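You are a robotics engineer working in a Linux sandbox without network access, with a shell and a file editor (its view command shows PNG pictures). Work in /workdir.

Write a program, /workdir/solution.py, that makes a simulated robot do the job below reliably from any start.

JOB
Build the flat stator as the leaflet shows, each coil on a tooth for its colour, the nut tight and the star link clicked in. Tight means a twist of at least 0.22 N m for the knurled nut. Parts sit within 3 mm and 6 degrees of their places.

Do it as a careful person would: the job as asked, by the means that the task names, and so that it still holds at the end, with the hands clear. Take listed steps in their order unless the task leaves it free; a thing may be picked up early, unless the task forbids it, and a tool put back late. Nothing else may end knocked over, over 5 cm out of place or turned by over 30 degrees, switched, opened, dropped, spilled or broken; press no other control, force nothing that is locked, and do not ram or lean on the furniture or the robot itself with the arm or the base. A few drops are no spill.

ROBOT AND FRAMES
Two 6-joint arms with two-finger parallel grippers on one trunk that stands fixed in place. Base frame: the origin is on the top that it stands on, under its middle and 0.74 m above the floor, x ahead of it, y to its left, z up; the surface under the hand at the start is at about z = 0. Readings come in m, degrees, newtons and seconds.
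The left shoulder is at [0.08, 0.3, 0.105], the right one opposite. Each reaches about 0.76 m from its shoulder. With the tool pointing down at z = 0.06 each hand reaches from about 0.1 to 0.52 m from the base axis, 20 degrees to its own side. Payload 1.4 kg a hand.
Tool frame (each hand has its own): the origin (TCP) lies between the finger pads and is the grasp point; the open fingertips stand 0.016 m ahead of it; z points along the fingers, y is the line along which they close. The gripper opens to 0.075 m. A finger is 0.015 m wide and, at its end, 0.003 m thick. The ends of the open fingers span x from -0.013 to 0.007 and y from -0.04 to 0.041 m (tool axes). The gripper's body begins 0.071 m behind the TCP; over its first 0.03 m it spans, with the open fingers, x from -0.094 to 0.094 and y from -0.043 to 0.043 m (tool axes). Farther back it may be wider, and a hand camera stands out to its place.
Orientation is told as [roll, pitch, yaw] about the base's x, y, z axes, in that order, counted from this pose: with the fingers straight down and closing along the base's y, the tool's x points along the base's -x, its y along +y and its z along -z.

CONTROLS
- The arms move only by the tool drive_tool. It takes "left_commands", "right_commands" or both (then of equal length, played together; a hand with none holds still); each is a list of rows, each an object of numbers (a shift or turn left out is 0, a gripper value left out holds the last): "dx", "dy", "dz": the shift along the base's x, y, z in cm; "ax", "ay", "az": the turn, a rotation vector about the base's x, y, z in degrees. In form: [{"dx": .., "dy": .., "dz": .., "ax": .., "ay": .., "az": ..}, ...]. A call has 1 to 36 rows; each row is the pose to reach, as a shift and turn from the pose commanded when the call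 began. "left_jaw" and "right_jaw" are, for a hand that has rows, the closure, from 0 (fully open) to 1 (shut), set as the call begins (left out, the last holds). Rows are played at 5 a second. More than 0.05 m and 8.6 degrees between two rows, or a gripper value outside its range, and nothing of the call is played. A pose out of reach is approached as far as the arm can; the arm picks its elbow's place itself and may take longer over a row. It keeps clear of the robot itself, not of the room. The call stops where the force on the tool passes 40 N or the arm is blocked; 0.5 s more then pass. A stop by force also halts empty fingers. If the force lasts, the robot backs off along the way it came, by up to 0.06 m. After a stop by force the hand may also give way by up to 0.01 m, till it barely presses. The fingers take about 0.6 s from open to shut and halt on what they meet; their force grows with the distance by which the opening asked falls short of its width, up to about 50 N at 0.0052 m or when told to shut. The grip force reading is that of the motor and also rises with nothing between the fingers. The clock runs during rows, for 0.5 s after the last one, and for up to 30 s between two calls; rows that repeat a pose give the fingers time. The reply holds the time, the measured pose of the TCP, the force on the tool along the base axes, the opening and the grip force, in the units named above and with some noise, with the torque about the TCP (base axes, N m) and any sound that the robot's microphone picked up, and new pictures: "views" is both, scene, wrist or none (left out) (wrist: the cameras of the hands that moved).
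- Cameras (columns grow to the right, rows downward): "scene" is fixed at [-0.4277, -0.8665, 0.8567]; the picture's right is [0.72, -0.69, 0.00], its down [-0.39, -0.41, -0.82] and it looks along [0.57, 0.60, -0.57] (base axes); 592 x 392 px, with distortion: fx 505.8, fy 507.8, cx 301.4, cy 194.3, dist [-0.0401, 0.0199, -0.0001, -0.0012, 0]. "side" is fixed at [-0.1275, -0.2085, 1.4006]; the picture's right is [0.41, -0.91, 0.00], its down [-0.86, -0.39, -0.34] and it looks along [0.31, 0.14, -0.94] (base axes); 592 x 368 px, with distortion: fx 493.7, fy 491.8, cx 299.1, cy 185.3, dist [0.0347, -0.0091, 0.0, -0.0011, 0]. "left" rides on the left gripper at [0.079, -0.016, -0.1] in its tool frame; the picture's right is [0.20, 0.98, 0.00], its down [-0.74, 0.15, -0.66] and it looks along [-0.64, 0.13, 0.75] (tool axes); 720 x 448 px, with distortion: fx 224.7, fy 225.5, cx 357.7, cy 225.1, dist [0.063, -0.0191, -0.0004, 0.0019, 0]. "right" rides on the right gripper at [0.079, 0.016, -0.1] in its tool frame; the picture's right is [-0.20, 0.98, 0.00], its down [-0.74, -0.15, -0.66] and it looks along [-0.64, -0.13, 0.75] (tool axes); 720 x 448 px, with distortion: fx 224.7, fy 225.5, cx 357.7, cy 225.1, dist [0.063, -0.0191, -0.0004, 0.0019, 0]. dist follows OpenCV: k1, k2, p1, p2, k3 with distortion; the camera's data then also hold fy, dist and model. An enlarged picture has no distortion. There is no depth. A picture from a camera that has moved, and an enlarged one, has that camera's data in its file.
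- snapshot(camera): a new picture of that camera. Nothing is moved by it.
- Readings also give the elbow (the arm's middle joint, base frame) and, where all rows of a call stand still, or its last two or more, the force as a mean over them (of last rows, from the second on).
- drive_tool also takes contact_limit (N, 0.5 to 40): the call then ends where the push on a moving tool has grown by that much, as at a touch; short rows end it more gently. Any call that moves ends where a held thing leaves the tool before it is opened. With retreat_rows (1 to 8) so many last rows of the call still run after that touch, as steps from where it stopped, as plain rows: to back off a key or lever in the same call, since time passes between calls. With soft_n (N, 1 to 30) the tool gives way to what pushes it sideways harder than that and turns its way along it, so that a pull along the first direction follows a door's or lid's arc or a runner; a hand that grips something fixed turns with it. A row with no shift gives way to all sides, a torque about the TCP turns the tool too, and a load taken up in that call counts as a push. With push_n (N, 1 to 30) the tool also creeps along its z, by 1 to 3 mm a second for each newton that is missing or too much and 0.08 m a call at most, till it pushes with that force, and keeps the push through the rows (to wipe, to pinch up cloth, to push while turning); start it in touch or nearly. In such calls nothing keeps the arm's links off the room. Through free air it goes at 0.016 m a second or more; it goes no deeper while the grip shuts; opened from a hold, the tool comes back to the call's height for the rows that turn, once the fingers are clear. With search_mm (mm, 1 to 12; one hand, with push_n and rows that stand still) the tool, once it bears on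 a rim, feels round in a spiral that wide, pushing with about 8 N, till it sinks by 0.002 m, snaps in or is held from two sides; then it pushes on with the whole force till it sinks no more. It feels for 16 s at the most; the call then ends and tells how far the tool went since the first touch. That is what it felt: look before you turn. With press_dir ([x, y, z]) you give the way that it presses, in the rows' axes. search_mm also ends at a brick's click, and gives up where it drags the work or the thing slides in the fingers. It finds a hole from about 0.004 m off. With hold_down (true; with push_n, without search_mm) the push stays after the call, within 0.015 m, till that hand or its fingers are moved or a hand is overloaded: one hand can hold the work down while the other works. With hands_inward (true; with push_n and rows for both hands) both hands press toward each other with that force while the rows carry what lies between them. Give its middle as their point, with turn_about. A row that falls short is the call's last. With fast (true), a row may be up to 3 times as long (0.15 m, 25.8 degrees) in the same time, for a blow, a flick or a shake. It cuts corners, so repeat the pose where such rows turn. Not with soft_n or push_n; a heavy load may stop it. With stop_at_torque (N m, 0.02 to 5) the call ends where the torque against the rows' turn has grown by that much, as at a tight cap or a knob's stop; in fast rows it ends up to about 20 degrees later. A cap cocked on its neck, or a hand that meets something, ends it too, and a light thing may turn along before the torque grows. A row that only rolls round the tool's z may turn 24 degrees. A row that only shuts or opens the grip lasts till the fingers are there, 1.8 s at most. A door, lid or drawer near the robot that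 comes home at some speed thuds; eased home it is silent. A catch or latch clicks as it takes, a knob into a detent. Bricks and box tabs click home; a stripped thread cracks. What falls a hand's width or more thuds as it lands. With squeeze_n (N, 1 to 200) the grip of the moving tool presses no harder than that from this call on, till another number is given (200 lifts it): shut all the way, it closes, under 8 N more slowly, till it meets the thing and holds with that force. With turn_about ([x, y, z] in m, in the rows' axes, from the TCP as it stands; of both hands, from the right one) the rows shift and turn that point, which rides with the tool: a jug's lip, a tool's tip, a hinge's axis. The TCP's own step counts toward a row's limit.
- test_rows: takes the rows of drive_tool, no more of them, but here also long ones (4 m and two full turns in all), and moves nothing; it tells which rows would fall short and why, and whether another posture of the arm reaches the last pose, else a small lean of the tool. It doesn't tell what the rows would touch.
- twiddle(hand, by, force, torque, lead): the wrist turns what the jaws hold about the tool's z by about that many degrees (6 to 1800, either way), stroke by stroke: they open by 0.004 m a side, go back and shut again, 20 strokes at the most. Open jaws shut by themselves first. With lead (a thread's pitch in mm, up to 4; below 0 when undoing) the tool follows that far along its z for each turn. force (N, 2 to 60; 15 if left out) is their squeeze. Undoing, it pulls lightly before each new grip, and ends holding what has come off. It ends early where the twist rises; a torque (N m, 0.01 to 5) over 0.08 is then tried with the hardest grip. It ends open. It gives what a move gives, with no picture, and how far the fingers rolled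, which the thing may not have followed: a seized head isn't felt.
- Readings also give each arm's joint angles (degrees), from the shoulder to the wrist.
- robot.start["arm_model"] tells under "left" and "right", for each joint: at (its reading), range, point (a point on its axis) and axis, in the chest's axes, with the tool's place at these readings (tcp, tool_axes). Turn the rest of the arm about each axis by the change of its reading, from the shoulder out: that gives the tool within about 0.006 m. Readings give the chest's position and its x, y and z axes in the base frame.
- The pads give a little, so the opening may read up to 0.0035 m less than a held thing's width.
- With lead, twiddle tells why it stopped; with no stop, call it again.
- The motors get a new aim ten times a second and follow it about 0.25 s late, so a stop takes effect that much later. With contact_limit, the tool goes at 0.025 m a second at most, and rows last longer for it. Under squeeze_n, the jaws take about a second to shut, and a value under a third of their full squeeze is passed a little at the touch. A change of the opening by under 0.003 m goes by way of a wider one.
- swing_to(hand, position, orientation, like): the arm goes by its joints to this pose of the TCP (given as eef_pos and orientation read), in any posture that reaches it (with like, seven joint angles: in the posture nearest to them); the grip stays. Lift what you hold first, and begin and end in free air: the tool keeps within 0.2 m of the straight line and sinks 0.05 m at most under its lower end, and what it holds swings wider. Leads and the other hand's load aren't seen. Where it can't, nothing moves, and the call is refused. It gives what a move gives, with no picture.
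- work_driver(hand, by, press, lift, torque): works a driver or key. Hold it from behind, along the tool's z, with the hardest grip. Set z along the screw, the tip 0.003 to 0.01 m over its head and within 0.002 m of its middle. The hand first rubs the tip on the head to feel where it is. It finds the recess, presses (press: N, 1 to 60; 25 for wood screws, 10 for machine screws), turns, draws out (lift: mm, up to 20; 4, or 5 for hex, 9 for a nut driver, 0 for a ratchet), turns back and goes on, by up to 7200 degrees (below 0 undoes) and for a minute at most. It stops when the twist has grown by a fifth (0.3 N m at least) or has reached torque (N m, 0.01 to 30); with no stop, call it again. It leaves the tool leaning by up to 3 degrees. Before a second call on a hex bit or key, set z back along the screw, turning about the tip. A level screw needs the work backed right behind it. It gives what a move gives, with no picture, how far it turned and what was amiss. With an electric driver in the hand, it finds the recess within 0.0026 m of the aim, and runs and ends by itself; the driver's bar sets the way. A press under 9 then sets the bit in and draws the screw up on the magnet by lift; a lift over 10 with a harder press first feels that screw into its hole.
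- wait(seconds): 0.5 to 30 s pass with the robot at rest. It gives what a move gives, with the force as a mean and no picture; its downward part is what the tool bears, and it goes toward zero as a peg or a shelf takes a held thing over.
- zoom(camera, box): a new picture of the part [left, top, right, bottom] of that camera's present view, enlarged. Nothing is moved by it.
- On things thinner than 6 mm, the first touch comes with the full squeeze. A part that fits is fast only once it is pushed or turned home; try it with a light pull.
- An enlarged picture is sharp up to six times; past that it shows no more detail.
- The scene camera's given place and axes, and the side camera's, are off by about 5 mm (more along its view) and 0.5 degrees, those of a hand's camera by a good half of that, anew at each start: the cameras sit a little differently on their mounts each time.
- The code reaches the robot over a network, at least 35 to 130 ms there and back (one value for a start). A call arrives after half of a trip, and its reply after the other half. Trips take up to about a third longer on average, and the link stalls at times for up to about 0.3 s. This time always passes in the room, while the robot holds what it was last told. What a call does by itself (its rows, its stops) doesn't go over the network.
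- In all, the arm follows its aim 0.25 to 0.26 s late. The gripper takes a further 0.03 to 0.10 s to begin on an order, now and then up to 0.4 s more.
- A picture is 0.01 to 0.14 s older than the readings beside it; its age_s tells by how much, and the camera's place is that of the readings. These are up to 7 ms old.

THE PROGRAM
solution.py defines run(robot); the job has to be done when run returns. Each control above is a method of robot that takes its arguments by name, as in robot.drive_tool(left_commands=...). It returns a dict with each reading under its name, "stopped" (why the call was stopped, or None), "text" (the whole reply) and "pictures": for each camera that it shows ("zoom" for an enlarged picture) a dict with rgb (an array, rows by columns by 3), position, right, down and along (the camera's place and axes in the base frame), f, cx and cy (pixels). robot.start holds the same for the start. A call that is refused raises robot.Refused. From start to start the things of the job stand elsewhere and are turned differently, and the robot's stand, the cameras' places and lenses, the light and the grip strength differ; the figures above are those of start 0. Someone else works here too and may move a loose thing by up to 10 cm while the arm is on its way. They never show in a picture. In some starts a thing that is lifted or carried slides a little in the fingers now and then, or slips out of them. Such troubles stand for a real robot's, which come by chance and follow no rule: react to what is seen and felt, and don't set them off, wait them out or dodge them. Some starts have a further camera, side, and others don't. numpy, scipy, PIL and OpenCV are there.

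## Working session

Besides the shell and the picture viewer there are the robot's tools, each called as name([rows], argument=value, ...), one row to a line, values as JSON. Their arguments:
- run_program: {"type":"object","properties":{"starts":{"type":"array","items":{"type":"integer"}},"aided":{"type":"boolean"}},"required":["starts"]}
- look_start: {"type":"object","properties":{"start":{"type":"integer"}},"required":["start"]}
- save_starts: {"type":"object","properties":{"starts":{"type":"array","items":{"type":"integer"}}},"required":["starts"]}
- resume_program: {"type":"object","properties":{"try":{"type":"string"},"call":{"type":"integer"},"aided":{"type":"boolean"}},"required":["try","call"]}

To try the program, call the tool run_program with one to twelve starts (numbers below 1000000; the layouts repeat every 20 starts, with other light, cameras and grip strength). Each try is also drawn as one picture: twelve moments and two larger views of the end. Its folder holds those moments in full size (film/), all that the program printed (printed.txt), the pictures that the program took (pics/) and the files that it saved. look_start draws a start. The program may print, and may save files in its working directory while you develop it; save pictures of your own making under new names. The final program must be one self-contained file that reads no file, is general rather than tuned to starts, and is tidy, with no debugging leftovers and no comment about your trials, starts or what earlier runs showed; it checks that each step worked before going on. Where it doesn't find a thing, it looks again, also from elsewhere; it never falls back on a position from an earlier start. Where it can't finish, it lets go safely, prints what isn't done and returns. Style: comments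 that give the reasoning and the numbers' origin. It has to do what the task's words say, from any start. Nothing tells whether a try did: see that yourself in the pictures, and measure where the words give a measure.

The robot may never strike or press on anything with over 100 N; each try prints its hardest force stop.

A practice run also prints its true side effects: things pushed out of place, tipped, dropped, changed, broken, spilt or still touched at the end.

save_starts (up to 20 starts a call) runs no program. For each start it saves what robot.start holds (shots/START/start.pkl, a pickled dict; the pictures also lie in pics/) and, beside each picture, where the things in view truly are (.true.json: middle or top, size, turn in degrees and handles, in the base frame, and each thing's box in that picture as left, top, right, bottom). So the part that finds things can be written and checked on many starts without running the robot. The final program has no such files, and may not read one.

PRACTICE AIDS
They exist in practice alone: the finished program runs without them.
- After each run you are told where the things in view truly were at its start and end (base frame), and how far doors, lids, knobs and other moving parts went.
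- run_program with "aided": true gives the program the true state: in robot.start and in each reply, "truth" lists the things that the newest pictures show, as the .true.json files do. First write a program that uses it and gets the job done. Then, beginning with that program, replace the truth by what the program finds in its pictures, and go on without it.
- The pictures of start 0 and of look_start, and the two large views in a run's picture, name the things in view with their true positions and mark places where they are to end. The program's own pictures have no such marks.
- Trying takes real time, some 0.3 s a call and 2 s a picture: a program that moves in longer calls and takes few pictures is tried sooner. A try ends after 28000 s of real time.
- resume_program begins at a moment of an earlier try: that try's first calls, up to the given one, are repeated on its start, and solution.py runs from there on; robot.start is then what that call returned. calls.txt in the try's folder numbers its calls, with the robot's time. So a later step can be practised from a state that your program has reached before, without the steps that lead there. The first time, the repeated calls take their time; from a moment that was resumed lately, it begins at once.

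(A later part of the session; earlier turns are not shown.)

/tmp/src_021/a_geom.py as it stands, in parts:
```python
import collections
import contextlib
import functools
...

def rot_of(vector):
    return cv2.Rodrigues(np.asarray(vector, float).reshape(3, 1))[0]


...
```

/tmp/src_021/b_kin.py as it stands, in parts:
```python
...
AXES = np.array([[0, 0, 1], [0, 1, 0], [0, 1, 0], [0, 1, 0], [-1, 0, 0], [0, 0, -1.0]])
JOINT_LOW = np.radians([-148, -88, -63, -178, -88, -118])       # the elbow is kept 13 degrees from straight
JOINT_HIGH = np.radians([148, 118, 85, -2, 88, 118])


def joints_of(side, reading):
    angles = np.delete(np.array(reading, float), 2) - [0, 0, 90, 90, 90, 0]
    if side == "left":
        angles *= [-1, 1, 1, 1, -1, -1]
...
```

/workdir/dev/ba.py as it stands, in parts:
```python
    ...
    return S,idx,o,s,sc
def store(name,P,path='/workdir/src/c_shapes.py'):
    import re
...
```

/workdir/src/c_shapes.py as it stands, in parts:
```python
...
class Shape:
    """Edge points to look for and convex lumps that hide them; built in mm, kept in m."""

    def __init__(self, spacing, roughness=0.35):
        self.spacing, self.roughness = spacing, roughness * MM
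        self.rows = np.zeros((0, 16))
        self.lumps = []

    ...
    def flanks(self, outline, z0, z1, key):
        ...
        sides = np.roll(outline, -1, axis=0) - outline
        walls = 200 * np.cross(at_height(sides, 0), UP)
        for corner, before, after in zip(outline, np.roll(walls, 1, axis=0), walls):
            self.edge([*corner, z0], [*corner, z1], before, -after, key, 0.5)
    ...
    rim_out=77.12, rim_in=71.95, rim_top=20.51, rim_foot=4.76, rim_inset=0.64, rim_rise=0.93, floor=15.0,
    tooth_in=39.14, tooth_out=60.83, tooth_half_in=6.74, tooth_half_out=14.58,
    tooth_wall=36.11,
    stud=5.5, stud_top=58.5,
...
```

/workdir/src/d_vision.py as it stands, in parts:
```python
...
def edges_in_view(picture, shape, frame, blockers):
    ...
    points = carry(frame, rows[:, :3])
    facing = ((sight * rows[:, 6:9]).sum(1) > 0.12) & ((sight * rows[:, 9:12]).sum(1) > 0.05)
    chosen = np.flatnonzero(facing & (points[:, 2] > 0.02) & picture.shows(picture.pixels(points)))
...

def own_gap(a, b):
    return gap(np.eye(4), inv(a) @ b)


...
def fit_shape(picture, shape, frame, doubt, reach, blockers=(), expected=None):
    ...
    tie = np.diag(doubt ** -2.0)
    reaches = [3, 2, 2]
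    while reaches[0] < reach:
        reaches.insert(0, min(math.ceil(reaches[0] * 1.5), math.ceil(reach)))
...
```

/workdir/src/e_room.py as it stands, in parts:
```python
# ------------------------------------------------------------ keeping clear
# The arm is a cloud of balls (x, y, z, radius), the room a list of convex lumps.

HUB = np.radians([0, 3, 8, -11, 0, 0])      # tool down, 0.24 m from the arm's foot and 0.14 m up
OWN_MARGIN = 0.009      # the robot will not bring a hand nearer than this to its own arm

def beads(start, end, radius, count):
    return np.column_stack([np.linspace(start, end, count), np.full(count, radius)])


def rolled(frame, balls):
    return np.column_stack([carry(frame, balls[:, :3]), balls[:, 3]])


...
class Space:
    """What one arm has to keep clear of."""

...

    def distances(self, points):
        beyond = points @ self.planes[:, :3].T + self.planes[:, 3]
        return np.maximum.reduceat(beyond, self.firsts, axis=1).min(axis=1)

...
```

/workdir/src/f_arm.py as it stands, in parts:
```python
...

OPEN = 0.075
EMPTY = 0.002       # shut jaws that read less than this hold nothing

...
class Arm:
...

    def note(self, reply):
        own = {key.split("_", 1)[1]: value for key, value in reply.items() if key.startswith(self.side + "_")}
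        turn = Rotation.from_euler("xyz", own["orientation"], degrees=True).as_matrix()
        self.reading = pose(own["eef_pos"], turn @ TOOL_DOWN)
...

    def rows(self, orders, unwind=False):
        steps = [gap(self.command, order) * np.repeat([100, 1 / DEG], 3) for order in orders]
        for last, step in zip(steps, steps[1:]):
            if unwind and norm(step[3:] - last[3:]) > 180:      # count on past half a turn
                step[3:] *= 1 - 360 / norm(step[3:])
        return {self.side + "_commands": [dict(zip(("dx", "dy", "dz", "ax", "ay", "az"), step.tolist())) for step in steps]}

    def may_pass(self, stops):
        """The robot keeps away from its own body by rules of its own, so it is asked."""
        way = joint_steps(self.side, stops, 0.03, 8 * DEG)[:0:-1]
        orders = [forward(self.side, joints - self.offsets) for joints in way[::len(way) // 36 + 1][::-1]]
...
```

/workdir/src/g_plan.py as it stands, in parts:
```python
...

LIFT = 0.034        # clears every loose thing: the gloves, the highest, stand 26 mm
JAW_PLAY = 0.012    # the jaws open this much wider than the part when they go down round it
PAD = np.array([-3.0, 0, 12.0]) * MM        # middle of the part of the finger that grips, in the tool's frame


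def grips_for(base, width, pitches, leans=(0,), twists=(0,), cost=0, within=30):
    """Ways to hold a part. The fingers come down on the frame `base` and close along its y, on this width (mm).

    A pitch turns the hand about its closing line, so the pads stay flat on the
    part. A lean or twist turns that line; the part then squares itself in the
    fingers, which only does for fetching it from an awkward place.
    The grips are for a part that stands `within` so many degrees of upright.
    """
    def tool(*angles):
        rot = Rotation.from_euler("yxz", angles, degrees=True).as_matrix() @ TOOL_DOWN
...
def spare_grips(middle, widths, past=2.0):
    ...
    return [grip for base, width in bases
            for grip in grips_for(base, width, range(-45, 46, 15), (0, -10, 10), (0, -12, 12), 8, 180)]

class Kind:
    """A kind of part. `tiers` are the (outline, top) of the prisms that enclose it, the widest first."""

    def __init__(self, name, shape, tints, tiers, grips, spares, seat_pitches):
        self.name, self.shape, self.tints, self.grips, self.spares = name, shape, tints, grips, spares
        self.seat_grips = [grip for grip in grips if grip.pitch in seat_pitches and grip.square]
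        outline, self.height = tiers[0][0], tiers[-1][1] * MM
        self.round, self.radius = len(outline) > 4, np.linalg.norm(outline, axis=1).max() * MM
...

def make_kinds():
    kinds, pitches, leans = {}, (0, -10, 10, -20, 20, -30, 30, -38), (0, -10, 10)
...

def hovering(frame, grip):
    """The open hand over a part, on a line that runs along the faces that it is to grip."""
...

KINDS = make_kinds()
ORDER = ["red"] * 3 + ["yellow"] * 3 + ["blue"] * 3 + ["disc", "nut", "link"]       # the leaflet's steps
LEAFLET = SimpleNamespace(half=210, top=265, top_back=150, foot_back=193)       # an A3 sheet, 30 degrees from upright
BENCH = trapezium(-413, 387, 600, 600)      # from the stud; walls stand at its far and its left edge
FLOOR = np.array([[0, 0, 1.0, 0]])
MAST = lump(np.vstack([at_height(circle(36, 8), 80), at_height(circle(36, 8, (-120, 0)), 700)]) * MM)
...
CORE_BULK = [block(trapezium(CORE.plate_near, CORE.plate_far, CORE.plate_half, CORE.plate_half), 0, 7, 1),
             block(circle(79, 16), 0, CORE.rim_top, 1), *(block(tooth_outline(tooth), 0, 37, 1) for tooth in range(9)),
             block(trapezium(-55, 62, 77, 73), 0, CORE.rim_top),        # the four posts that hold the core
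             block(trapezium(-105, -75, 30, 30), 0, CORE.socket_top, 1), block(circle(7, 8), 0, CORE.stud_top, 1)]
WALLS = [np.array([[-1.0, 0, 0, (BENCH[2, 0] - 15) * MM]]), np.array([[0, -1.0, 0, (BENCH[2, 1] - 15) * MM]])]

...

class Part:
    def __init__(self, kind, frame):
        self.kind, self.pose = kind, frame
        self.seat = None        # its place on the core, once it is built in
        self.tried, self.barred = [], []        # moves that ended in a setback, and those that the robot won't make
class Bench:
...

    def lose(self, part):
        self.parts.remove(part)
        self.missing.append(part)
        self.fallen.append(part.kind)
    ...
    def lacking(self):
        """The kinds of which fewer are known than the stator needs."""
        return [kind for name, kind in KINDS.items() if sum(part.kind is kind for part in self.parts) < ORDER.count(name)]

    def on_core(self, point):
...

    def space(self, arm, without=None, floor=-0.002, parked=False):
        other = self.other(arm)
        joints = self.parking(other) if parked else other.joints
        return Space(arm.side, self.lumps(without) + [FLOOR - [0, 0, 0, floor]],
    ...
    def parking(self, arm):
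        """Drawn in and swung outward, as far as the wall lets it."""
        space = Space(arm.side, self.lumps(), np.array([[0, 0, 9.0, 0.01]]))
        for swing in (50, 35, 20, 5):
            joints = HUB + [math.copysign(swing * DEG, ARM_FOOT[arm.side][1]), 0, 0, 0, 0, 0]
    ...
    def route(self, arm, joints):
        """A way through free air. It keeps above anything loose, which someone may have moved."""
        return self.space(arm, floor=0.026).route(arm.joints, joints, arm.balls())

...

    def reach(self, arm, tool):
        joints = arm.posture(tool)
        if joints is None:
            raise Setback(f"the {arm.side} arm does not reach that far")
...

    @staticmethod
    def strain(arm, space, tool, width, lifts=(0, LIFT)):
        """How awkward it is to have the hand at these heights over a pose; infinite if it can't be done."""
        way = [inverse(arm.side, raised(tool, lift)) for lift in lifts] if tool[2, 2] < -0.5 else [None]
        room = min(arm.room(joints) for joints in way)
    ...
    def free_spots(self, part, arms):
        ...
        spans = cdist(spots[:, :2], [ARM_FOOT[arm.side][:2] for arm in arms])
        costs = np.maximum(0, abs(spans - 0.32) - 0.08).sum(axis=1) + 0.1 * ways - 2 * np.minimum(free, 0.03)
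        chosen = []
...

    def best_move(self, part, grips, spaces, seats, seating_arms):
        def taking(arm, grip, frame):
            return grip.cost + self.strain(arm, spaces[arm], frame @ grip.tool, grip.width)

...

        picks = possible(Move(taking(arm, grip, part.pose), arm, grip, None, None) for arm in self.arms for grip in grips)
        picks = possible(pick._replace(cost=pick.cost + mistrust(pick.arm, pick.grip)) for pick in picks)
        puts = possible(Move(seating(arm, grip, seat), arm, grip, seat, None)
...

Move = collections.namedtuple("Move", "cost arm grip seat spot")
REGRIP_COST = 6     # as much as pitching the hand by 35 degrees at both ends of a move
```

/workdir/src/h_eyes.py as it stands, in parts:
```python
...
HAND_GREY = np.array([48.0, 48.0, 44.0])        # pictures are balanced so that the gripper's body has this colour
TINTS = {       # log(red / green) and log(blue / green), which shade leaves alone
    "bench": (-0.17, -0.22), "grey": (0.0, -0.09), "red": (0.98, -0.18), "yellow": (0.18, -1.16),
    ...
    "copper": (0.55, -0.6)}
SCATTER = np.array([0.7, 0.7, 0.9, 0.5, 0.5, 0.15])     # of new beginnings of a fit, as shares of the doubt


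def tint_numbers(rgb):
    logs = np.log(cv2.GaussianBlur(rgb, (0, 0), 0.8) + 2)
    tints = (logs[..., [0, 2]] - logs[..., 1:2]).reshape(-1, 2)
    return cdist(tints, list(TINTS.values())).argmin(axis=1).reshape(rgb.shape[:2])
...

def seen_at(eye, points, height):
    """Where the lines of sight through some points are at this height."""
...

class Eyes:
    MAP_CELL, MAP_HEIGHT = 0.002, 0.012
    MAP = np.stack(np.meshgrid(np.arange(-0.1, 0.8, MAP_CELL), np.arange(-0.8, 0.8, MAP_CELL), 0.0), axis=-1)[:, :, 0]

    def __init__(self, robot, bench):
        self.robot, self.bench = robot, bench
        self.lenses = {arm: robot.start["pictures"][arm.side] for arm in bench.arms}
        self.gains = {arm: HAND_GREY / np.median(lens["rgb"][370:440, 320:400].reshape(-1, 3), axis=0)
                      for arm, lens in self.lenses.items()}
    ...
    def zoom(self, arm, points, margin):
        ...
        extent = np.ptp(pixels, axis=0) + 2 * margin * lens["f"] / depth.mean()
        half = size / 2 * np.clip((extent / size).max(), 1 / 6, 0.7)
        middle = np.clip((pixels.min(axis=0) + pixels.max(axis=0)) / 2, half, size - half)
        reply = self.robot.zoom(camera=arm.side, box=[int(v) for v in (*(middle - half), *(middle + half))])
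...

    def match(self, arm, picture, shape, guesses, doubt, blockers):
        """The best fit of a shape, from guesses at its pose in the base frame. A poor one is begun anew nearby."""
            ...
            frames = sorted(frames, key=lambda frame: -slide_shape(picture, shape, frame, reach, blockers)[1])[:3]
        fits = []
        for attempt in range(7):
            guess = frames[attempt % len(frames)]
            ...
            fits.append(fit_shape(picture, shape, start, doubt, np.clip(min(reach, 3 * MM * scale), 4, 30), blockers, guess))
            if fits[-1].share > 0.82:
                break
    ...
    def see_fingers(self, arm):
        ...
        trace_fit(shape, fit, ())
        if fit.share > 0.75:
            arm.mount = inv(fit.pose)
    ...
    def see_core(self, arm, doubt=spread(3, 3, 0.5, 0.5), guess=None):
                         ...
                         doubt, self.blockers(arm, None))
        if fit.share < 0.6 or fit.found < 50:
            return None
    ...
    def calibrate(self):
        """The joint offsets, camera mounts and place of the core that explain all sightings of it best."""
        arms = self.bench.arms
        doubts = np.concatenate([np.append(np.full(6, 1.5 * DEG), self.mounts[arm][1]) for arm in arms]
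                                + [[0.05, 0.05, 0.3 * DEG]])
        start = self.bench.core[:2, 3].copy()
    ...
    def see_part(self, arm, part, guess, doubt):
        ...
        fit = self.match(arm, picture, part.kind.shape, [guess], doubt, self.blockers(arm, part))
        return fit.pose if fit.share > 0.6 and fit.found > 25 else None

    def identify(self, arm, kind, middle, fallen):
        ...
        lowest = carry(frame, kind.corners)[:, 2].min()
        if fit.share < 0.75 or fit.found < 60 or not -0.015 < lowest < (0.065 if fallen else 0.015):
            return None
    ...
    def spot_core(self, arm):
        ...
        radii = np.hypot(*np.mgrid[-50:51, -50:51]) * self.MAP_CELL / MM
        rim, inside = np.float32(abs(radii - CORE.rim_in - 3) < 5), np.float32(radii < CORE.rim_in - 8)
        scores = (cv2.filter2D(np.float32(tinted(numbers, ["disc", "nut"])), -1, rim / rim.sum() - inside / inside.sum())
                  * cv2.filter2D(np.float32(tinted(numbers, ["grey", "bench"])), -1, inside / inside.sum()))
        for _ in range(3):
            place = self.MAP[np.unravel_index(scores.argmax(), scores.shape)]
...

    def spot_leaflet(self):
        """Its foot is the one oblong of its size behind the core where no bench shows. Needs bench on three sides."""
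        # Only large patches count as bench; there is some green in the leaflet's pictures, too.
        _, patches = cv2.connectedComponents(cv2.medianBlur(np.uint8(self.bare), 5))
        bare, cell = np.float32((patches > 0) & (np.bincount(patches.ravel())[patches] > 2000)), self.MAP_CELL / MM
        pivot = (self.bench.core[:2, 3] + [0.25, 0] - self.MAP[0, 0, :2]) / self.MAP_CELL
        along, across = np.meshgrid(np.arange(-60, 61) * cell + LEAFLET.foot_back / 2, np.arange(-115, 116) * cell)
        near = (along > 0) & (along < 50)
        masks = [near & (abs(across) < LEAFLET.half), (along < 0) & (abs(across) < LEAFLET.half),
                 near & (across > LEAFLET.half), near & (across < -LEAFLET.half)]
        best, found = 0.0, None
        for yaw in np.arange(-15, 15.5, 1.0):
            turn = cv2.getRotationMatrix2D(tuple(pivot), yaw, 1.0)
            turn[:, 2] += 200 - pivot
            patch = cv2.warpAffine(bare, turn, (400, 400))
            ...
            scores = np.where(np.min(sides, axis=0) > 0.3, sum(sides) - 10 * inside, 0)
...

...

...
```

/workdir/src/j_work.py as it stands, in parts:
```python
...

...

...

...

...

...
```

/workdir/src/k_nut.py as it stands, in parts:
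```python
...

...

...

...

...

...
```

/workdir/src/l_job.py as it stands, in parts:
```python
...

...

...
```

View /workdir/dev/m.png

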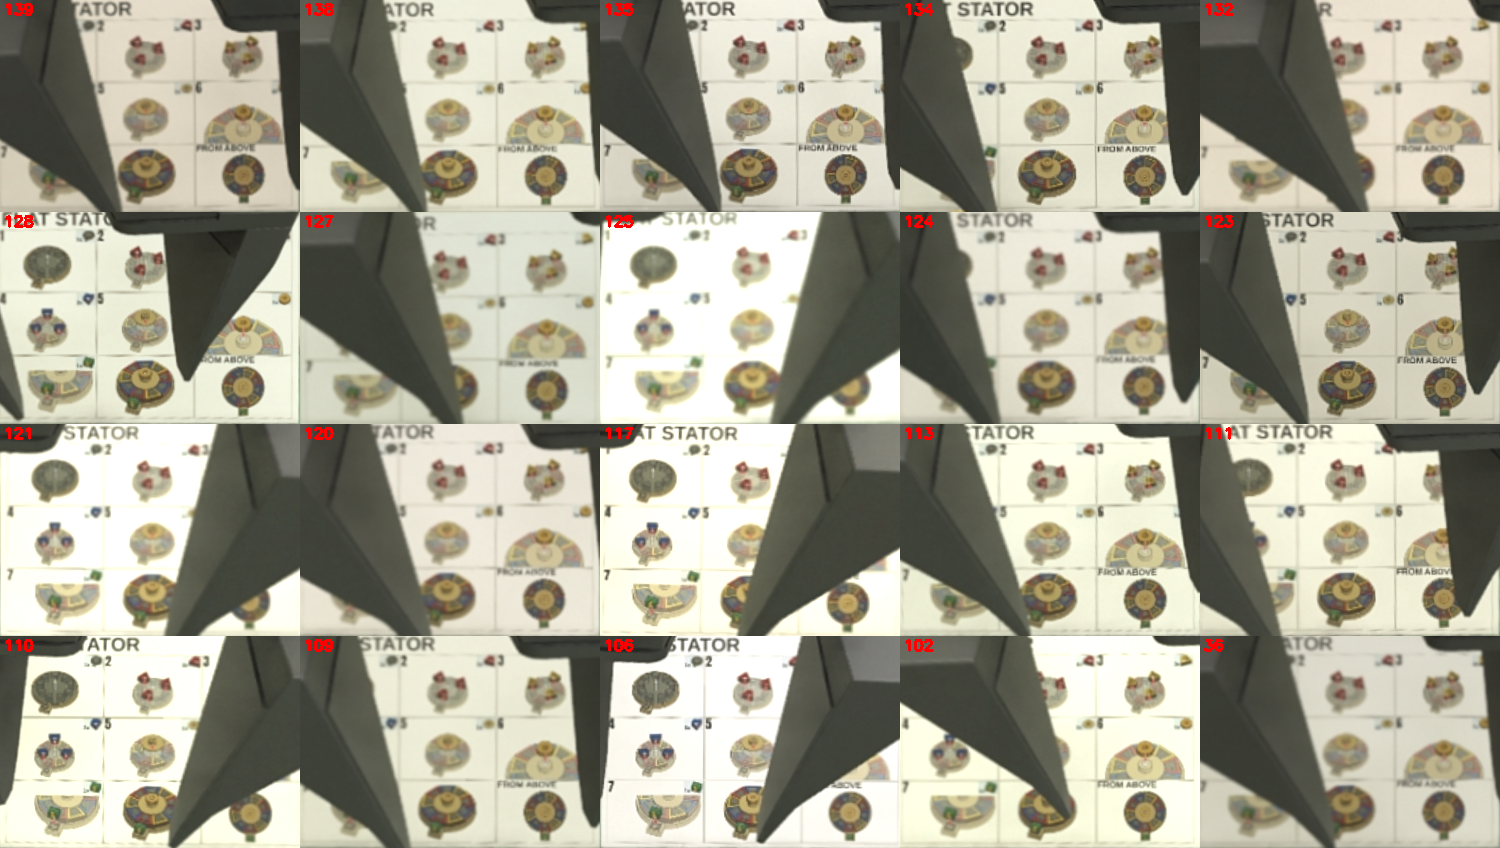

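```bash
cd /workdir/dev && cp -r ../src ../exp/src_031 && python3 - <<'E'
from ed import sub
sub('a_geom.py','import collections\n','''"""Builds the flat stator in the leaflet's order: red, yellow and blue coils, clamp disc, nut, star link.

A coil has about half a millimetre of play on its tooth, while the hands truly lie
millimetres and degrees from where they are read. So everything is done by eye:

1. Each hand's camera looks at the core from several postures, which gives the
   core's place and the offsets of that arm's joints.
2. The cameras sweep the bench. Parts are noticed by colour, and located by
   fitting a model of their edges to an enlarged picture.
3. For each part, a planner picks the arm and grip that suit both where it lies
   and where it belongs; if none does, the part is set down once in between.
4. Over its seat, the held part and the core are measured by the same camera,
   and the hand is corrected till they line up.
5. Each step is checked: coils and disc by sight, the nut by its height and
   twist, the link by its click. After a setback the hands are freed, what is
   missing is searched for, and the step is begun anew.

Poses are 4 x 4 matrices. Units are metres and radians, unless it says mm or degrees.
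"""

import collections
''')
sub('a_geom.py','def rot_of(vector):\n','def rot_of(vector):\n    """The matrix for a rotation vector."""\n')
sub('b_kin.py','''JOINT_LOW = np.radians([-148, -88, -63, -178, -88, -118])       # the elbow is kept 13 degrees from straight
''','''# Each range is cut by 2 degrees, and the elbow is kept 13 degrees from straight.
JOINT_LOW = np.radians([-148, -88, -63, -178, -88, -118])
''')
sub('b_kin.py','def joints_of(side, reading):\n','def joints_of(side, reading):\n    """The six angles for a reading, which has seven numbers: its third is always zero."""\n')
sub('c_shapes.py','''    """Edge points to look for and convex lumps that hide them; built in mm, kept in m."""
''','''    """Edge points to look for and convex lumps that hide them; built in mm, kept in m.

    Each row holds a point, the edge's direction, two normals and the key.
    `roughness` is how far the true outline may stray from the model.
    """
''')
sub('c_shapes.py','''        walls = 200 * np.cross(at_height(sides, 0), UP)
''','''        walls = 200 * np.cross(at_height(sides, 0), UP)     # long normals, so that the flattest view counts
''')
sub('c_shapes.py','''tooth_half_out=14.58,
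    tooth_wall=36.11,''','tooth_half_out=14.58, tooth_wall=36.11,')
sub('d_vision.py','''def own_gap(a, b):
''','''def own_gap(a, b):
    """Like gap(), but told in the axes of a."""
''')
sub('d_vision.py','''    facing = ((sight''','''    # A face seen at under 7 degrees is too narrow in the picture for its edges to be told apart.
    facing = ((sight''')
sub('d_vision.py','''    reaches = [3, 2, 2]
''','''    reaches = [3, 2, 2]     # the search narrows by a third each round, down to these
''')
sub('e_room.py','''def beads(start, end, radius, count):
''','''def beads(start, end, radius, count):
    """A row of equal balls."""
''')
sub('e_room.py','''def rolled(frame, balls):
''','''def rolled(frame, balls):
    """Balls given in `frame`, told in the frame's parent."""
''')
sub('e_room.py','''# The arm is a cloud of balls (x, y, z, radius), the room a list of convex lumps.
''','''# The arm is a cloud of balls (x, y, z, radius), the room a list of convex lumps.
# The balls enclose the gripper as its data describe it, and the links as pictures show them.
''')
sub('e_room.py','''    """What one arm has to keep clear of."""''','''    """What one arm has to keep clear of: lumps, its own links, and the other arm with 20 mm to spare."""''')
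sub('e_room.py','''    def distances(self, points):
''','''    def distances(self, points):
        """How far each point is from the nearest lump, at the least."""
''')
sub('f_arm.py','OPEN = 0.075\n','OPEN = 0.075        # the jaws\' full width\n')
sub('f_arm.py','''    def note(self, reply):
''','''    def note(self, reply):
        """Take this arm's readings from a reply."""
''')
sub('f_arm.py','''    def rows(self, orders, unwind=False):
''','''    def rows(self, orders, unwind=False):
        """Poses as the rows of a call: steps in cm and degrees from the pose last commanded."""
''')
sub('f_arm.py','''        return {self.side + "_commands": [dict(zip(("dx", "dy", "dz", "ax", "ay", "az"), step.tolist())) for step in steps]}''','''        names = ("dx", "dy", "dz", "ax", "ay", "az")
        return {self.side + "_commands": [dict(zip(names, step.tolist())) for step in steps]}''')
sub('f_arm.py','EMPTY = 0.002 ','ROW = (0.03, 8 * DEG)       # shift and turn of a row in free air; the robot takes up to 0.05 m and 8.6 degrees\nEMPTY = 0.002 ')
sub('f_arm.py','0.03, 8 * DEG)[','*ROW)[',2)

sub('g_plan.py','''LIFT = 0.034        # clears every loose thing: the gloves, the highest, stand 26 mm
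''','''CLUTTER = 0.026     # the height of the gloves, the highest loose thing that lies on the bench
LIFT = CLUTTER + 0.008
''')
sub('g_plan.py','floor=0.026','floor=CLUTTER');sub('i_survey.py','floor=0.026','floor=CLUTTER')
sub('g_plan.py','''

Move = collections.namedtuple("Move", "cost arm grip seat spot")
REGRIP_COST = 6     # as much as pitching the hand by 35 degrees at both ends of a move
''','')
sub('g_plan.py','''in the tool's frame


def grips_for''','''in the tool's frame

# Moves are ranked by cost. Pitching the hand by 20 degrees costs 1.
Move = collections.namedtuple("Move", "cost arm grip seat spot")
REGRIP_COST = 6     # as much as pitching the hand by 35 degrees at both ends of a move


def grips_for''')
sub('g_plan.py','''    """Ways to hold a part. The fingers come down on the frame `base` and close along its y, on this width (mm).
''','''    """Ways to hold a part. The fingertips come down to the frame `base` and close along its y, on this width (mm).
''')
sub('g_plan.py','''    The grips are for a part that stands `within` so many degrees of upright.
''','''    The grips are for a part that stands `within` so many degrees of upright.
    Each tells the tool's pose in the part's frame, and how the part is then held in the tool's.
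''')
s=open('../src/g_plan.py').read();a=s.index('def make_kinds');b=s.index('def hovering')
s=s[:a]+'''PITCHES, LEANS = (0, -10, 10, -20, 20, -30, 30, -38), (0, -10, 10)      # a pitched hand reaches farther


def round_grips(tips, width):
    """Grips from all round, with the fingertips this high (mm) over the part's underside."""
    return [grip for yaw in range(0, 360, 20)
            for grip in grips_for(flat(0, 0, tips * MM, yaw * DEG), width, (0, -15, 15, -30))]


def coil_kinds():
    """A coil's only parallel sides are its two ends, so the fingers close along its x.

    Their tips stay 11 mm up, over the core's rim when the coil is seated.
    Where there is no room for that grip, they pinch one of its walls.
    """
    length, wall = COIL.outer - COIL.inner, COIL.outer - COIL.hole_outer
    grips = [grip for yaw in (90, -90) for grip in grips_for(flat(0, 0, 0.011, yaw * DEG), length, PITCHES, LEANS)]
    spares = spare_grips(COIL.height / 2, (length, 0, COIL.height))
    wall_middles = ((14.2, 0, 90), (-2.1, 13.5, 20), (-2.1, -13.5, -20))
    for (x, y, yaw), about in itertools.product(wall_middles, (0, 180)):
        base = flat(x * MM, y * MM, 0.0125, (yaw + about) * DEG)
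        grips += grips_for(base, wall, (-15, -30), LEANS, cost=8)
        spares += grips_for(base, wall, range(-37, 39, 15), range(-30, 31, 10), (0, -12, 12), cost=10)
    tiers = [(trapezium(COIL.inner, COIL.outer, COIL.half_inner, COIL.half_outer), COIL.height)]
    return {colour: Kind(colour + " coil", coil_shape(colour), tints, tiers, grips, spares, (0, -10, -20))
            for colour, tints in (("red", ["red"]), ("yellow", ["yellow", "nut"]), ("blue", ["blue"]))}


def disc_kind():
    """The disc is held by its hub."""
    width = 2 * DISC.hub
    tiers = [(circle(DISC.radius, 16), DISC.thickness), (circle(DISC.hub, 8), DISC.height)]
    return Kind("clamp disc", disc_shape(), ["disc"], tiers,
                round_grips(5, width), spare_grips(7, (width, width, 0)), (0, -15))


def nut_kind():
    """The nut is held by its knurl, which is so low that a pitched hand has to go well past its middle."""
    width = 2 * NUT.radius
    tiers = [(circle(NUT.radius, 12), NUT.height)]
    return Kind("knurled nut", nut_shape(), ["yellow", "nut"], tiers,
                round_grips(3, width), spare_grips(8.5, (width, width, 0), past=4.5), (0,))


def link_kind():
    """The link is held by its body, with the fingertips 4 mm above the plug."""
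    widths = (2 * LINK.half_x, 2 * LINK.half_y, 0)
    grips = [grip for quarter in range(4)
             for grip in grips_for(flat(0, 0, 0.011, quarter * 90 * DEG), widths[1 - quarter % 2], PITCHES, LEANS)]
    tiers = [(trapezium(-LINK.half_x, LINK.half_x, LINK.half_y, LINK.half_y), LINK.height)]
    return Kind("star link", link_shape(), ["link"], tiers, grips, spare_grips(14, widths), (0,))


'''+s[b:];open('../src/g_plan.py','w').write(s)
sub('g_plan.py','KINDS = make_kinds()','KINDS = {**coil_kinds(), "disc": disc_kind(), "nut": nut_kind(), "link": link_kind()}')
sub('g_plan.py','''PITCHES, LEANS = (0, -10, 10, -20, 20, -30, 30, -38), (0, -10, 10)      # a pitched hand reaches farther


''','')
sub('g_plan.py','''
# Moves are ranked''','''PITCHES, LEANS = (0, -10, 10, -20, 20, -30, 30, -38), (0, -10, 10)      # degrees; a pitched hand reaches farther

# Moves are ranked''')
sub('g_plan.py','range(-45, 46, 15), (0, -10, 10), (0, -12, 12), 8, 180)','range(-45, 46, 15), LEANS, (0, -12, 12), cost=8, within=180)')
sub('g_plan.py','''    """A kind of part. `tiers` are the (outline, top) of the prisms that enclose it, the widest first."""
''','''    """A kind of part.

    `tiers` are the (outline, top) of the prisms that enclose it, the widest first.
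    It is seated only in a square grip with one of the `seat_pitches`.
    """
''')
sub('g_plan.py','''# the leaflet's steps
LEAFLET''','''# the leaflet's steps

# What else is in the way; sizes in mm. The core's plate is screwed to the bench, so the bench is told from it.
LEAFLET''')
sub('g_plan.py','''             block(circle(79, 16), 0, CORE.rim_top, 1), *(block(tooth_outline(tooth), 0, 37, 1) for tooth in range(9)),
''','''             block(circle(79, 16), 0, CORE.rim_top, 1),
             *(block(tooth_outline(tooth), 0, 37, 1) for tooth in range(9)),
''')
sub('g_plan.py','CORE.socket_top, 1), block(circle(7, 8)','CORE.socket_top, 1),\n             block(circle(7, 8)')
sub('g_plan.py','''class Part:
''','''class Part:
    """A part that has been found."""

''')
sub('g_plan.py','''    def lose(self, part):
''','''    def lose(self, part):
        """Forget where a part is, and have it searched for."""
''')
sub('g_plan.py','''        return [kind for name, kind in KINDS.items() if sum(part.kind is kind for part in self.parts) < ORDER.count(name)]''','''        return [kind for name, kind in KINDS.items()
                if sum(part.kind is kind for part in self.parts) < ORDER.count(name)]''')
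sub('g_plan.py','''    def space(self, arm, without=None, floor=-0.002, parked=False):
''','''    def space(self, arm, without=None, floor=-0.002, parked=False):
        """The room that an arm has, leaving out one part, and with the other arm where it is or parked."""
''')
sub('g_plan.py','''        space = Space(arm.side, self.lumps(), np.array([[0, 0, 9.0, 0.01]]))
''','''        space = self.space(arm, floor=-1)
''')
sub('g_plan.py','''    def reach(self, arm, tool):
''','''    def reach(self, arm, tool):
        """Take the tool to a pose, with the other arm out of the way."""
''')
sub('g_plan.py','''        costs = np.maximum(0, abs(spans''','''        # A hand turns most freely between 0.24 and 0.4 m from its arm's foot.
        costs = np.maximum(0, abs(spans''')
sub('g_plan.py','''    def best_move(self, part, grips, spaces, seats, seating_arms):
''','''    def best_move(self, part, grips, spaces, seats, seating_arms):
        """The cheapest move that begins with one of these grips, counting all that must follow it; or None."""
''')
sub('g_plan.py','''        picks = possible(Move(taking(arm, grip, part.pose), arm, grip, None, None) for arm in self.arms for grip in grips)''','''        picks = possible(Move(taking(arm, grip, part.pose), arm, grip, None, None)
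                         for arm in self.arms for grip in grips)''')
E
cat > final.py <<'E'
"""the final single file: the sources without their trace lines"""
import glob,re,ast
s=''.join(open(f).read() for f in sorted(glob.glob('/workdir/src/[a-y]_*.py')))
s=''.join(l for l in s.splitlines(True) if not re.search(r'\btrace(_fit|_state)?\(',l))
ast.parse(s);open('/workdir/solution.py','w').write(s)
for i,l in enumerate(s.splitlines(),1):
    if len(l)>120 or l!=l.rstrip(): print(i,len(l),l)
names=re.findall(r'[A-Za-z_]\w*',s)
T=ast.parse(s)
D={n.name for n in ast.walk(T) if isinstance(n,(ast.FunctionDef,ast.ClassDef))}|{n.id for n in ast.walk(T) if isinstance(n,ast.Name)}|{n.arg for n in ast.walk(T) if isinstance(n,(ast.keyword,ast.arg)) and n.arg}|{n.attr for n in ast.walk(T) if isinstance(n,ast.Attribute) and isinstance(n.ctx,ast.Store)}
print('once:',sorted(d for d in D if names.count(d)==1))
for f in ast.walk(T):
    if isinstance(f,ast.FunctionDef):
        st={n.id for n in ast.walk(f) if isinstance(n,ast.Name) and isinstance(n.ctx,ast.Store)}|{a.arg for a in f.args.args};ld={n.id for n in ast.walk(f) if isinstance(n,ast.Name) and isinstance(n.ctx,ast.Load)}
        if st-ld-{'_'}: print('unused in',f.name,st-ld-{'_'})
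print(len(s.splitlines()),'lines')
E
python3 final.py
```

```text
1017 121 FOOT_BULK = [block(circle(40, 12), 0, 100, 3), block(trapezium(-36, 36, 100, 100), 0, 47)]      # an arm's base and plate
1300 122                 lumps += placed(part.kind.shape.lumps, arm.tool @ arm.held if part is arm.load else core @ part.seat.pose)
1316 125             fits.append(fit_shape(picture, shape, start, doubt, np.clip(min(reach, 3 * MM * scale), 4, 30), blockers, guess))
1414 126         fits = [fit_shape(picture, kind.shape, frame, spread(15, 15, 20, 20), reach / 4, blockers) for frame, _ in rough[:60]]
1439 121         scores = (cv2.filter2D(np.float32(tinted(numbers, ["disc", "nut"])), -1, rim / rim.sum() - inside / inside.sum())
1464 121             inside, *sides = (cv2.filter2D(patch, -1, np.float32(mask / mask.sum()))[115:286, 140:261] for mask in masks)
1572 124             for _ in self.stations(arm, [(FAR_VIEW, 42), (FAR_VIEW, 22), (FAR_VIEW, 58), (NEAR_VIEW, 25), (NEAR_VIEW, 60)]):
1618 121     seats = {colour: [Seat(flat(0, 0, 0, tooth_angle(tooth)) @ flat(0.05, 0, 0.014), 0.0233) for tooth in range(i, 9, 3)]
1753 123         """Aim the held part at this height over a pose. For each millimetre that it stays short, it is pushed with 3 N."""
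1823 124         centre, space = (self.bench.core @ NUT_SEAT.pose)[:3, 3] + UP * height, self.bench.space(arm, self.nut, parked=True)
once: ['Exception', 'default', 'dict', 'endpoint', 'enumerate', 'f_scale', 'filter', 'id', 'loss', 'str']
unused in match {'self'}
unused in let_go {'self'}
2026 lines
```

```bash
cd /workdir/dev && python3 - <<'E'
from ed import sub
sub('g_plan.py','FOOT_BULK = [block(circle(40, 12), 0, 100, 3), block(trapezium(-36, 36, 100, 100), 0, 47)]      # an arm\'s base and plate','FOOT_BULK = [block(circle(40, 12), 0, 100, 3), block(trapezium(-36, 36, 100, 100), 0, 47)]      # an arm\'s foot')
sub('g_plan.py','is screwed to the bench','is fixed to the bench')
H='h_eyes.py'
sub(H,'''as shares of the doubt
''','''as shares of the doubt
# Shares of its edge points that a fit must find: for a thing where it is expected, for one that is
# new, and to need no second try. The right thing gives about 0.9, and a wrong one about half.
FAIR_FIT, GOOD_FIT, SURE_FIT = 0.6, 0.75, 0.82
''')
sub(H,'fits[-1].share > 0.82','fits[-1].share > SURE_FIT')
sub(H,'fit.share > 0.75','fit.share > GOOD_FIT',2);sub(H,'fit.share < 0.75','fit.share < GOOD_FIT')
sub(H,'fit.share < 0.6','fit.share < FAIR_FIT');sub(H,'fit.share > 0.6','fit.share > FAIR_FIT')
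sub(H,'def tint_numbers(rgb):\n','def tint_numbers(rgb):\n    """For each pixel, the number of the nearest tint."""\n')
sub(H,'''class Eyes:
    MAP_CELL''','''class Eyes:
    """Takes the pictures and measures in them."""

    # Wide pictures are laid on a map of all that the arms reach, at half the height of a part.
    MAP_CELL''')
sub(H,'''        self.gains = {arm: HAND_GREY / np.median(lens["rgb"][370:440, 320:400].reshape''','''        self.gains = {arm: HAND_GREY / np.median(lens["rgb"][HAND_PATCH].reshape''')
sub(H,'''TINTS = {  ''','''HAND_PATCH = np.s_[370:440, 320:400]            # where its camera sees that body
TINTS = {  ''')
sub(H,'''for arm in bench.arms}
        self.sightings''','''for arm in bench.arms}      # (pose, doubt)
        self.sightings''')
sub(H,'''max(), 1 / 6, 0.7)
''','''max(), 1 / 6, 0.7)        # it is sharp up to six times
''')
sub(H,'''                lumps += placed(part.kind.shape.lumps, arm.tool @ arm.held if part is arm.load else core @ part.seat.pose)
''','''                frame = arm.tool @ arm.held if part is arm.load else core @ part.seat.pose
                lumps += placed(part.kind.shape.lumps, frame)
''')
sub(H,'    def match(self, arm,','    @staticmethod\n    def match(arm,')
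sub(H,'''        fits = []
''','''        fits, fine_reach = [], np.clip(min(reach, 3 * MM * scale), 4, 30)
''')
sub(H,'doubt, np.clip(min(reach, 3 * MM * scale), 4, 30), blockers, guess))','doubt, fine_reach, blockers, guess))')
sub(H,'''reach / 4, blockers) for frame, _ in rough[:60]]''','''reach / 4, blockers)
                for frame, _ in rough[:60]]''')
sub(H,'''        rim, inside = np.float32(abs(radii - CORE.rim_in - 3) < 5), np.float32(radii < CORE.rim_in - 8)
        scores = (cv2.filter2D(np.float32(tinted(numbers, ["disc", "nut"])), -1, rim / rim.sum() - inside / inside.sum())
                  * cv2.filter2D(np.float32(tinted(numbers, ["grey", "bench"])), -1, inside / inside.sum()))
''','''        rim, inside = abs(radii - CORE.rim_in - 3) < 5, radii < CORE.rim_in - 8
        tan, grey = tinted(numbers, ["disc", "nut"]), tinted(numbers, ["grey", "bench"])
        scores = (share_under(tan, rim) - share_under(tan, inside)) * share_under(grey, inside)
''')
sub(H,'''def seen_at(''','''def share_under(marks, stencil):
    """For each place of the stencil's middle, the share of the cells under it that are marked."""
    return cv2.filter2D(np.float32(marks), -1, np.float32(stencil / stencil.sum()))


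def seen_at(''')
s=open('../src/'+H).read();a=s.index('    def spot_leaflet');b=s.index('    def patches')
s=s[:a]+'''    def spot_leaflet(self):
        """The pose of the leaflet, which the arms must not knock; None until bench is seen on three sides of it.

        Its foot is the one oblong of its size where no bench shows. It is sought
        round a point 0.25 m behind the core, on a map that is turned about that point.
        """
        # Only large patches count as bench; there is some green in the leaflet's pictures, too.
        _, patches = cv2.connectedComponents(cv2.medianBlur(np.uint8(self.bare), 5))
        bare, cell = np.float32((patches > 0) & (np.bincount(patches.ravel())[patches] > 2000)), self.MAP_CELL / MM
        behind = self.bench.core[:2, 3] + [0.25, 0]
        pivot = (behind - self.MAP[0, 0, :2]) / self.MAP_CELL
        along, across = np.meshgrid(np.arange(-60, 61) * cell + LEAFLET.foot_back / 2, np.arange(-115, 116) * cell)
        near = (along > 0) & (along < 50)
        stencils = [near & (abs(across) < LEAFLET.half), (along < 0) & (abs(across) < LEAFLET.half),
                    near & (across > LEAFLET.half), near & (across < -LEAFLET.half)]
        middle, rows, columns = 200, 85, 60     # in cells: the turned map's middle, and how far from it to seek
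        window = np.s_[middle - rows:middle + rows + 1, middle - columns:middle + columns + 1]
        best, found = 0.0, None
        for yaw in range(-15, 16):
            turn = cv2.getRotationMatrix2D(tuple(pivot), yaw, 1.0)
            turn[:, 2] += middle - pivot
            turned = cv2.warpAffine(bare, turn, (2 * middle, 2 * middle))
            inside, *sides = (share_under(turned, stencil)[window] for stencil in stencils)
            scores = np.where(np.min(sides, axis=0) > 0.3, sum(sides) - 10 * inside, 0)
            if scores.max() > best:
                row, column = np.unravel_index(scores.argmax(), scores.shape)
                foot = flat(((column - columns) * cell - LEAFLET.foot_back / 2) * MM, (row - rows) * cell * MM)
                best, found = scores.max(), flat(*behind, 0, yaw * DEG) @ foot
        return found

'''+s[b:];open('../src/'+H,'w').write(s)
sub(H,'''        prints = placed([leaflet_bulk(LEAFLET.half, 0.0)], inv(arm.camera) @ (
            bench.core @ flat(0.17, 0) if bench.leaflet is None else bench.leaflet))
''','''        # The parts printed on the leaflet are passed over; until it is found, all that is right behind the core.
        leaflet = bench.core @ flat(0.17, 0) if bench.leaflet is None else bench.leaflet
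        prints = placed([leaflet_bulk(LEAFLET.half, 0.0)], inv(arm.camera) @ leaflet)
''')
sub(H,'''        arms = self.bench.arms
        doubts =''','''        arms = self.bench.arms
        # Six joints that are each off by 1.5 degrees give the 2 to 6 degrees that the robot's data tell of.
        doubts =''')
S='i_survey.py'
sub(S,'''STATIONS = [        # rounds of (posture, swing toward the middle of the bench in degrees)
''','''# A station is a posture and a swing toward the middle of the bench, in degrees.
# Till the core tells where the walls are, the arms only swing inward.
CORE_STATIONS = [(FAR_VIEW, 42), (FAR_VIEW, 22), (FAR_VIEW, 58), (NEAR_VIEW, 25), (NEAR_VIEW, 60)]
SWEEP_ROUNDS = [
''')
sub(S,'''            # Till the core tells where the walls are, the arms only swing inward.
            for _ in self.stations(arm, [(FAR_VIEW, 42), (FAR_VIEW, 22), (FAR_VIEW, 58), (NEAR_VIEW, 25), (NEAR_VIEW, 60)]):''','''            for _ in self.stations(arm, CORE_STATIONS):''')
sub(S,'for stations in STATIONS:','for stations in SWEEP_ROUNDS:')
W='j_work.py'
sub(W,'SQUEEZE = 30        # N\n','SQUEEZE = 30        # N; holds a part against the push that seats it\n')
sub(W,'''    seats = {colour: [Seat(flat(0, 0, 0, tooth_angle(tooth)) @ flat(0.05, 0, 0.014), 0.0233) for tooth in range(i, 9, 3)]
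             for i, colour in enumerate(("red", "yellow", "blue"))}
    seats["disc"]''','''    teeth = [Seat(flat(0, 0, 0, tooth_angle(tooth)) @ flat(0.05, 0, 0.014), 0.0233) for tooth in range(9)]
    seats = {"red": teeth[0::3], "yellow": teeth[1::3], "blue": teeth[2::3]}
    # The disc lies on the coils and the nut on the disc. Both first engage at the stud's top, 58.5 mm up.
    seats["disc"]''')
sub(W,'''        """Aim the held part at this height over a pose. For each millimetre that it stays short, it is pushed with 3 N."""''','''        """Aim the held part at this height over a pose. Each millimetre that it stays short gives a push of 3 N."""''')
sub(W,'''    def pick(self, part, arm, grip):
''','''    def pick(self, part, arm, grip):
        """Go down, grip and lift. The opening tells if the part is held: the pads give by about 1 mm."""
''')
sub(W,'''    def let_go(self, arm, play=0.006):
''','''    @staticmethod
    def let_go(arm, play=0.006):
        """Open the jaws only a little, so that the fingers don't shove what is beside the part."""
''')
sub(W,'''    def set_down(self, arm, spot):
''','''    def set_down(self, arm, spot):
        """Put the held part on the bench. The aim is 2 mm low, so that it touches before it is let go."""
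''')
sub(W,'''    def slip_on(self, arm, seat):
''','''    def slip_on(self, arm, seat):
        """Lower a coil or the disc all the way on to its seat, let go, and see that it sits."""
''')
sub(W,'''        # Nothing can lie below its seat, so a reading of too low is not held against it.
''','''        # These limits lie just inside the 3 mm and 6 degrees that are asked. Nothing can lie
        # below its seat, so a reading of too low is not held against it.
''')
N='k_nut.py'
sub(N,'''        centre, space = (self.bench.core @ NUT_SEAT.pose)[:3, 3] + UP * height, self.bench.space(arm, self.nut, parked=True)
''','''        centre = (self.bench.core @ NUT_SEAT.pose)[:3, 3] + UP * height
        space = self.bench.space(arm, self.nut, parked=True)
''')
sub(N,'THREAD = 0.00175        # the stud is an M12','THREAD = 0.00175        # the pitch of the stud, an M12')
sub(N,'''    def able_arms(self):
''','''    def able_arms(self):
        """The arms whose stroke is not much shorter than the best."""
''')
sub(N,'''    def yaw_near(arm, stroke):
''','''    def yaw_near(arm, stroke):
        """The hand's present yaw, counted as the stroke counts it."""
''')
sub(N,'''        """A nut that has slipped out over the stud is already where it begins."""''','''        """Whether the nut is on the stud. One that has slipped out right over it is already where it begins."""''')
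sub(N,'''    def tighten(self):
''','''    def tighten(self):
        """Stroke on until the nut is both seen to be down and felt to be tight."""
''')
sub(N,'''        idle = 0
''','''        idle = 0        # strokes that met no resistance although the nut was down
''')
sub(N,'''        """The wrist winds up by 0.15 N m a degree, so the twist is raised in steps of one degree."""''','''        """Raise the twist in steps of one degree, since the wrist winds up by 0.15 N m a degree. True once tight.

        The pads creep over the knurl, so after 15 steps the nut is left for a new grip.
        """''')
J='l_job.py'
sub(J,'''class Job:
''','''class Job:
    """The leaflet's steps, and what is done when one of them fails."""

''')
sub(J,'''    def recover(self):
''','''    def recover(self):
        """Free both hands, and look for whatever has gone missing."""
''')
sub(J,'''        raise Setback("the next part is out of sight''','''        for part in parts:      # a closer look may show a grip after all
            self.bench.lose(part)
        raise Setback("the next part is out of sight''')
sub(J,'''def run(robot):
''','''def run(robot):
    """Each step rests on those before it, so the job ends at the first that can't be done."""
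''')
E
python3 final.py; python3 -c "
import pickle;m=pickle.load(open('../shots/0/start.pkl','rb'))['arm_model']['right'];print([j['range'] for j in (m['joints'] if isinstance(m,dict) else m)])"; ./mk.sh; cat > t9.py <<'E'
from st import *
import lib_old
for run in ('026_start120','026_start135','021_start14'):
    S=pickle.load(open(f'/workdir/runs/{run}/states.pkl','rb'));J=state(run,min(S))
    print(abs(J.eyes.spot_leaflet()-lib_old.Eyes.spot_leaflet(J.eyes)).max(),[J.bench.parking(a)[0]/DEG for a in J.bench.arms])
for k in KINDS:
    a,b=KINDS[k],lib_old.KINDS[k];print(k,len(a.grips)==len(b.grips),len(a.seat_grips)==len(b.seat_grips),[max(abs(g.tool-h.tool).max()+abs(g.cost-h.cost)+abs(g.within-h.within) for g,h in zip(x,y)) for x,y in ((a.grips,b.grips),(a.spares,b.spares))])
E
python3 t9.py
```

```text
once: ['Exception', 'default', 'dict', 'endpoint', 'f_scale', 'filter', 'id', 'loss', 'str']
2073 lines
0.0 [np.float64(20.0), np.float64(-50.0)]
0.0 [np.float64(5.0), np.float64(-50.0)]
0.0 [np.float64(5.0), np.float64(-50.0)]
red True True [np.float64(0.0), np.float64(0.0)]
yellow True True [np.float64(0.0), np.float64(0.0)]
blue True True [np.float64(0.0), np.float64(0.0)]
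disc True True [np.float64(0.0), np.float64(0.0)]
nut True True [np.float64(0.0), np.float64(0.0025000000000000022)]
link True True [np.float64(0.0), np.float64(0.0)]Traceback (most recent call last):
  File "<string>", line 2, in <module>
    import pickle;m=pickle.load(open('../shots/0/start.pkl','rb'))['arm_model']['right'];print([j['range'] for j in (m['joints'] if isinstance(m,dict) else m)])
                                                                                                                     ~^^^^^^^^^^
KeyError: 'joints'
```

```bash
cd /workdir/dev && python3 -c "
import pickle,re;m=pickle.load(open('../shots/0/start.pkl','rb'))['arm_model']['right'];print(re.findall(r\"'range': (\[[^a-z]*\])\",str(m)))"; ./mk.sh
```

```text
['[[-148.0, 173.0], [-88.0, 118.0], [0.0, 0.0], [2.0, 175.0], [-88.0, 88.0], [2.0, 178.0], [-118.0, 118.0]]']
```

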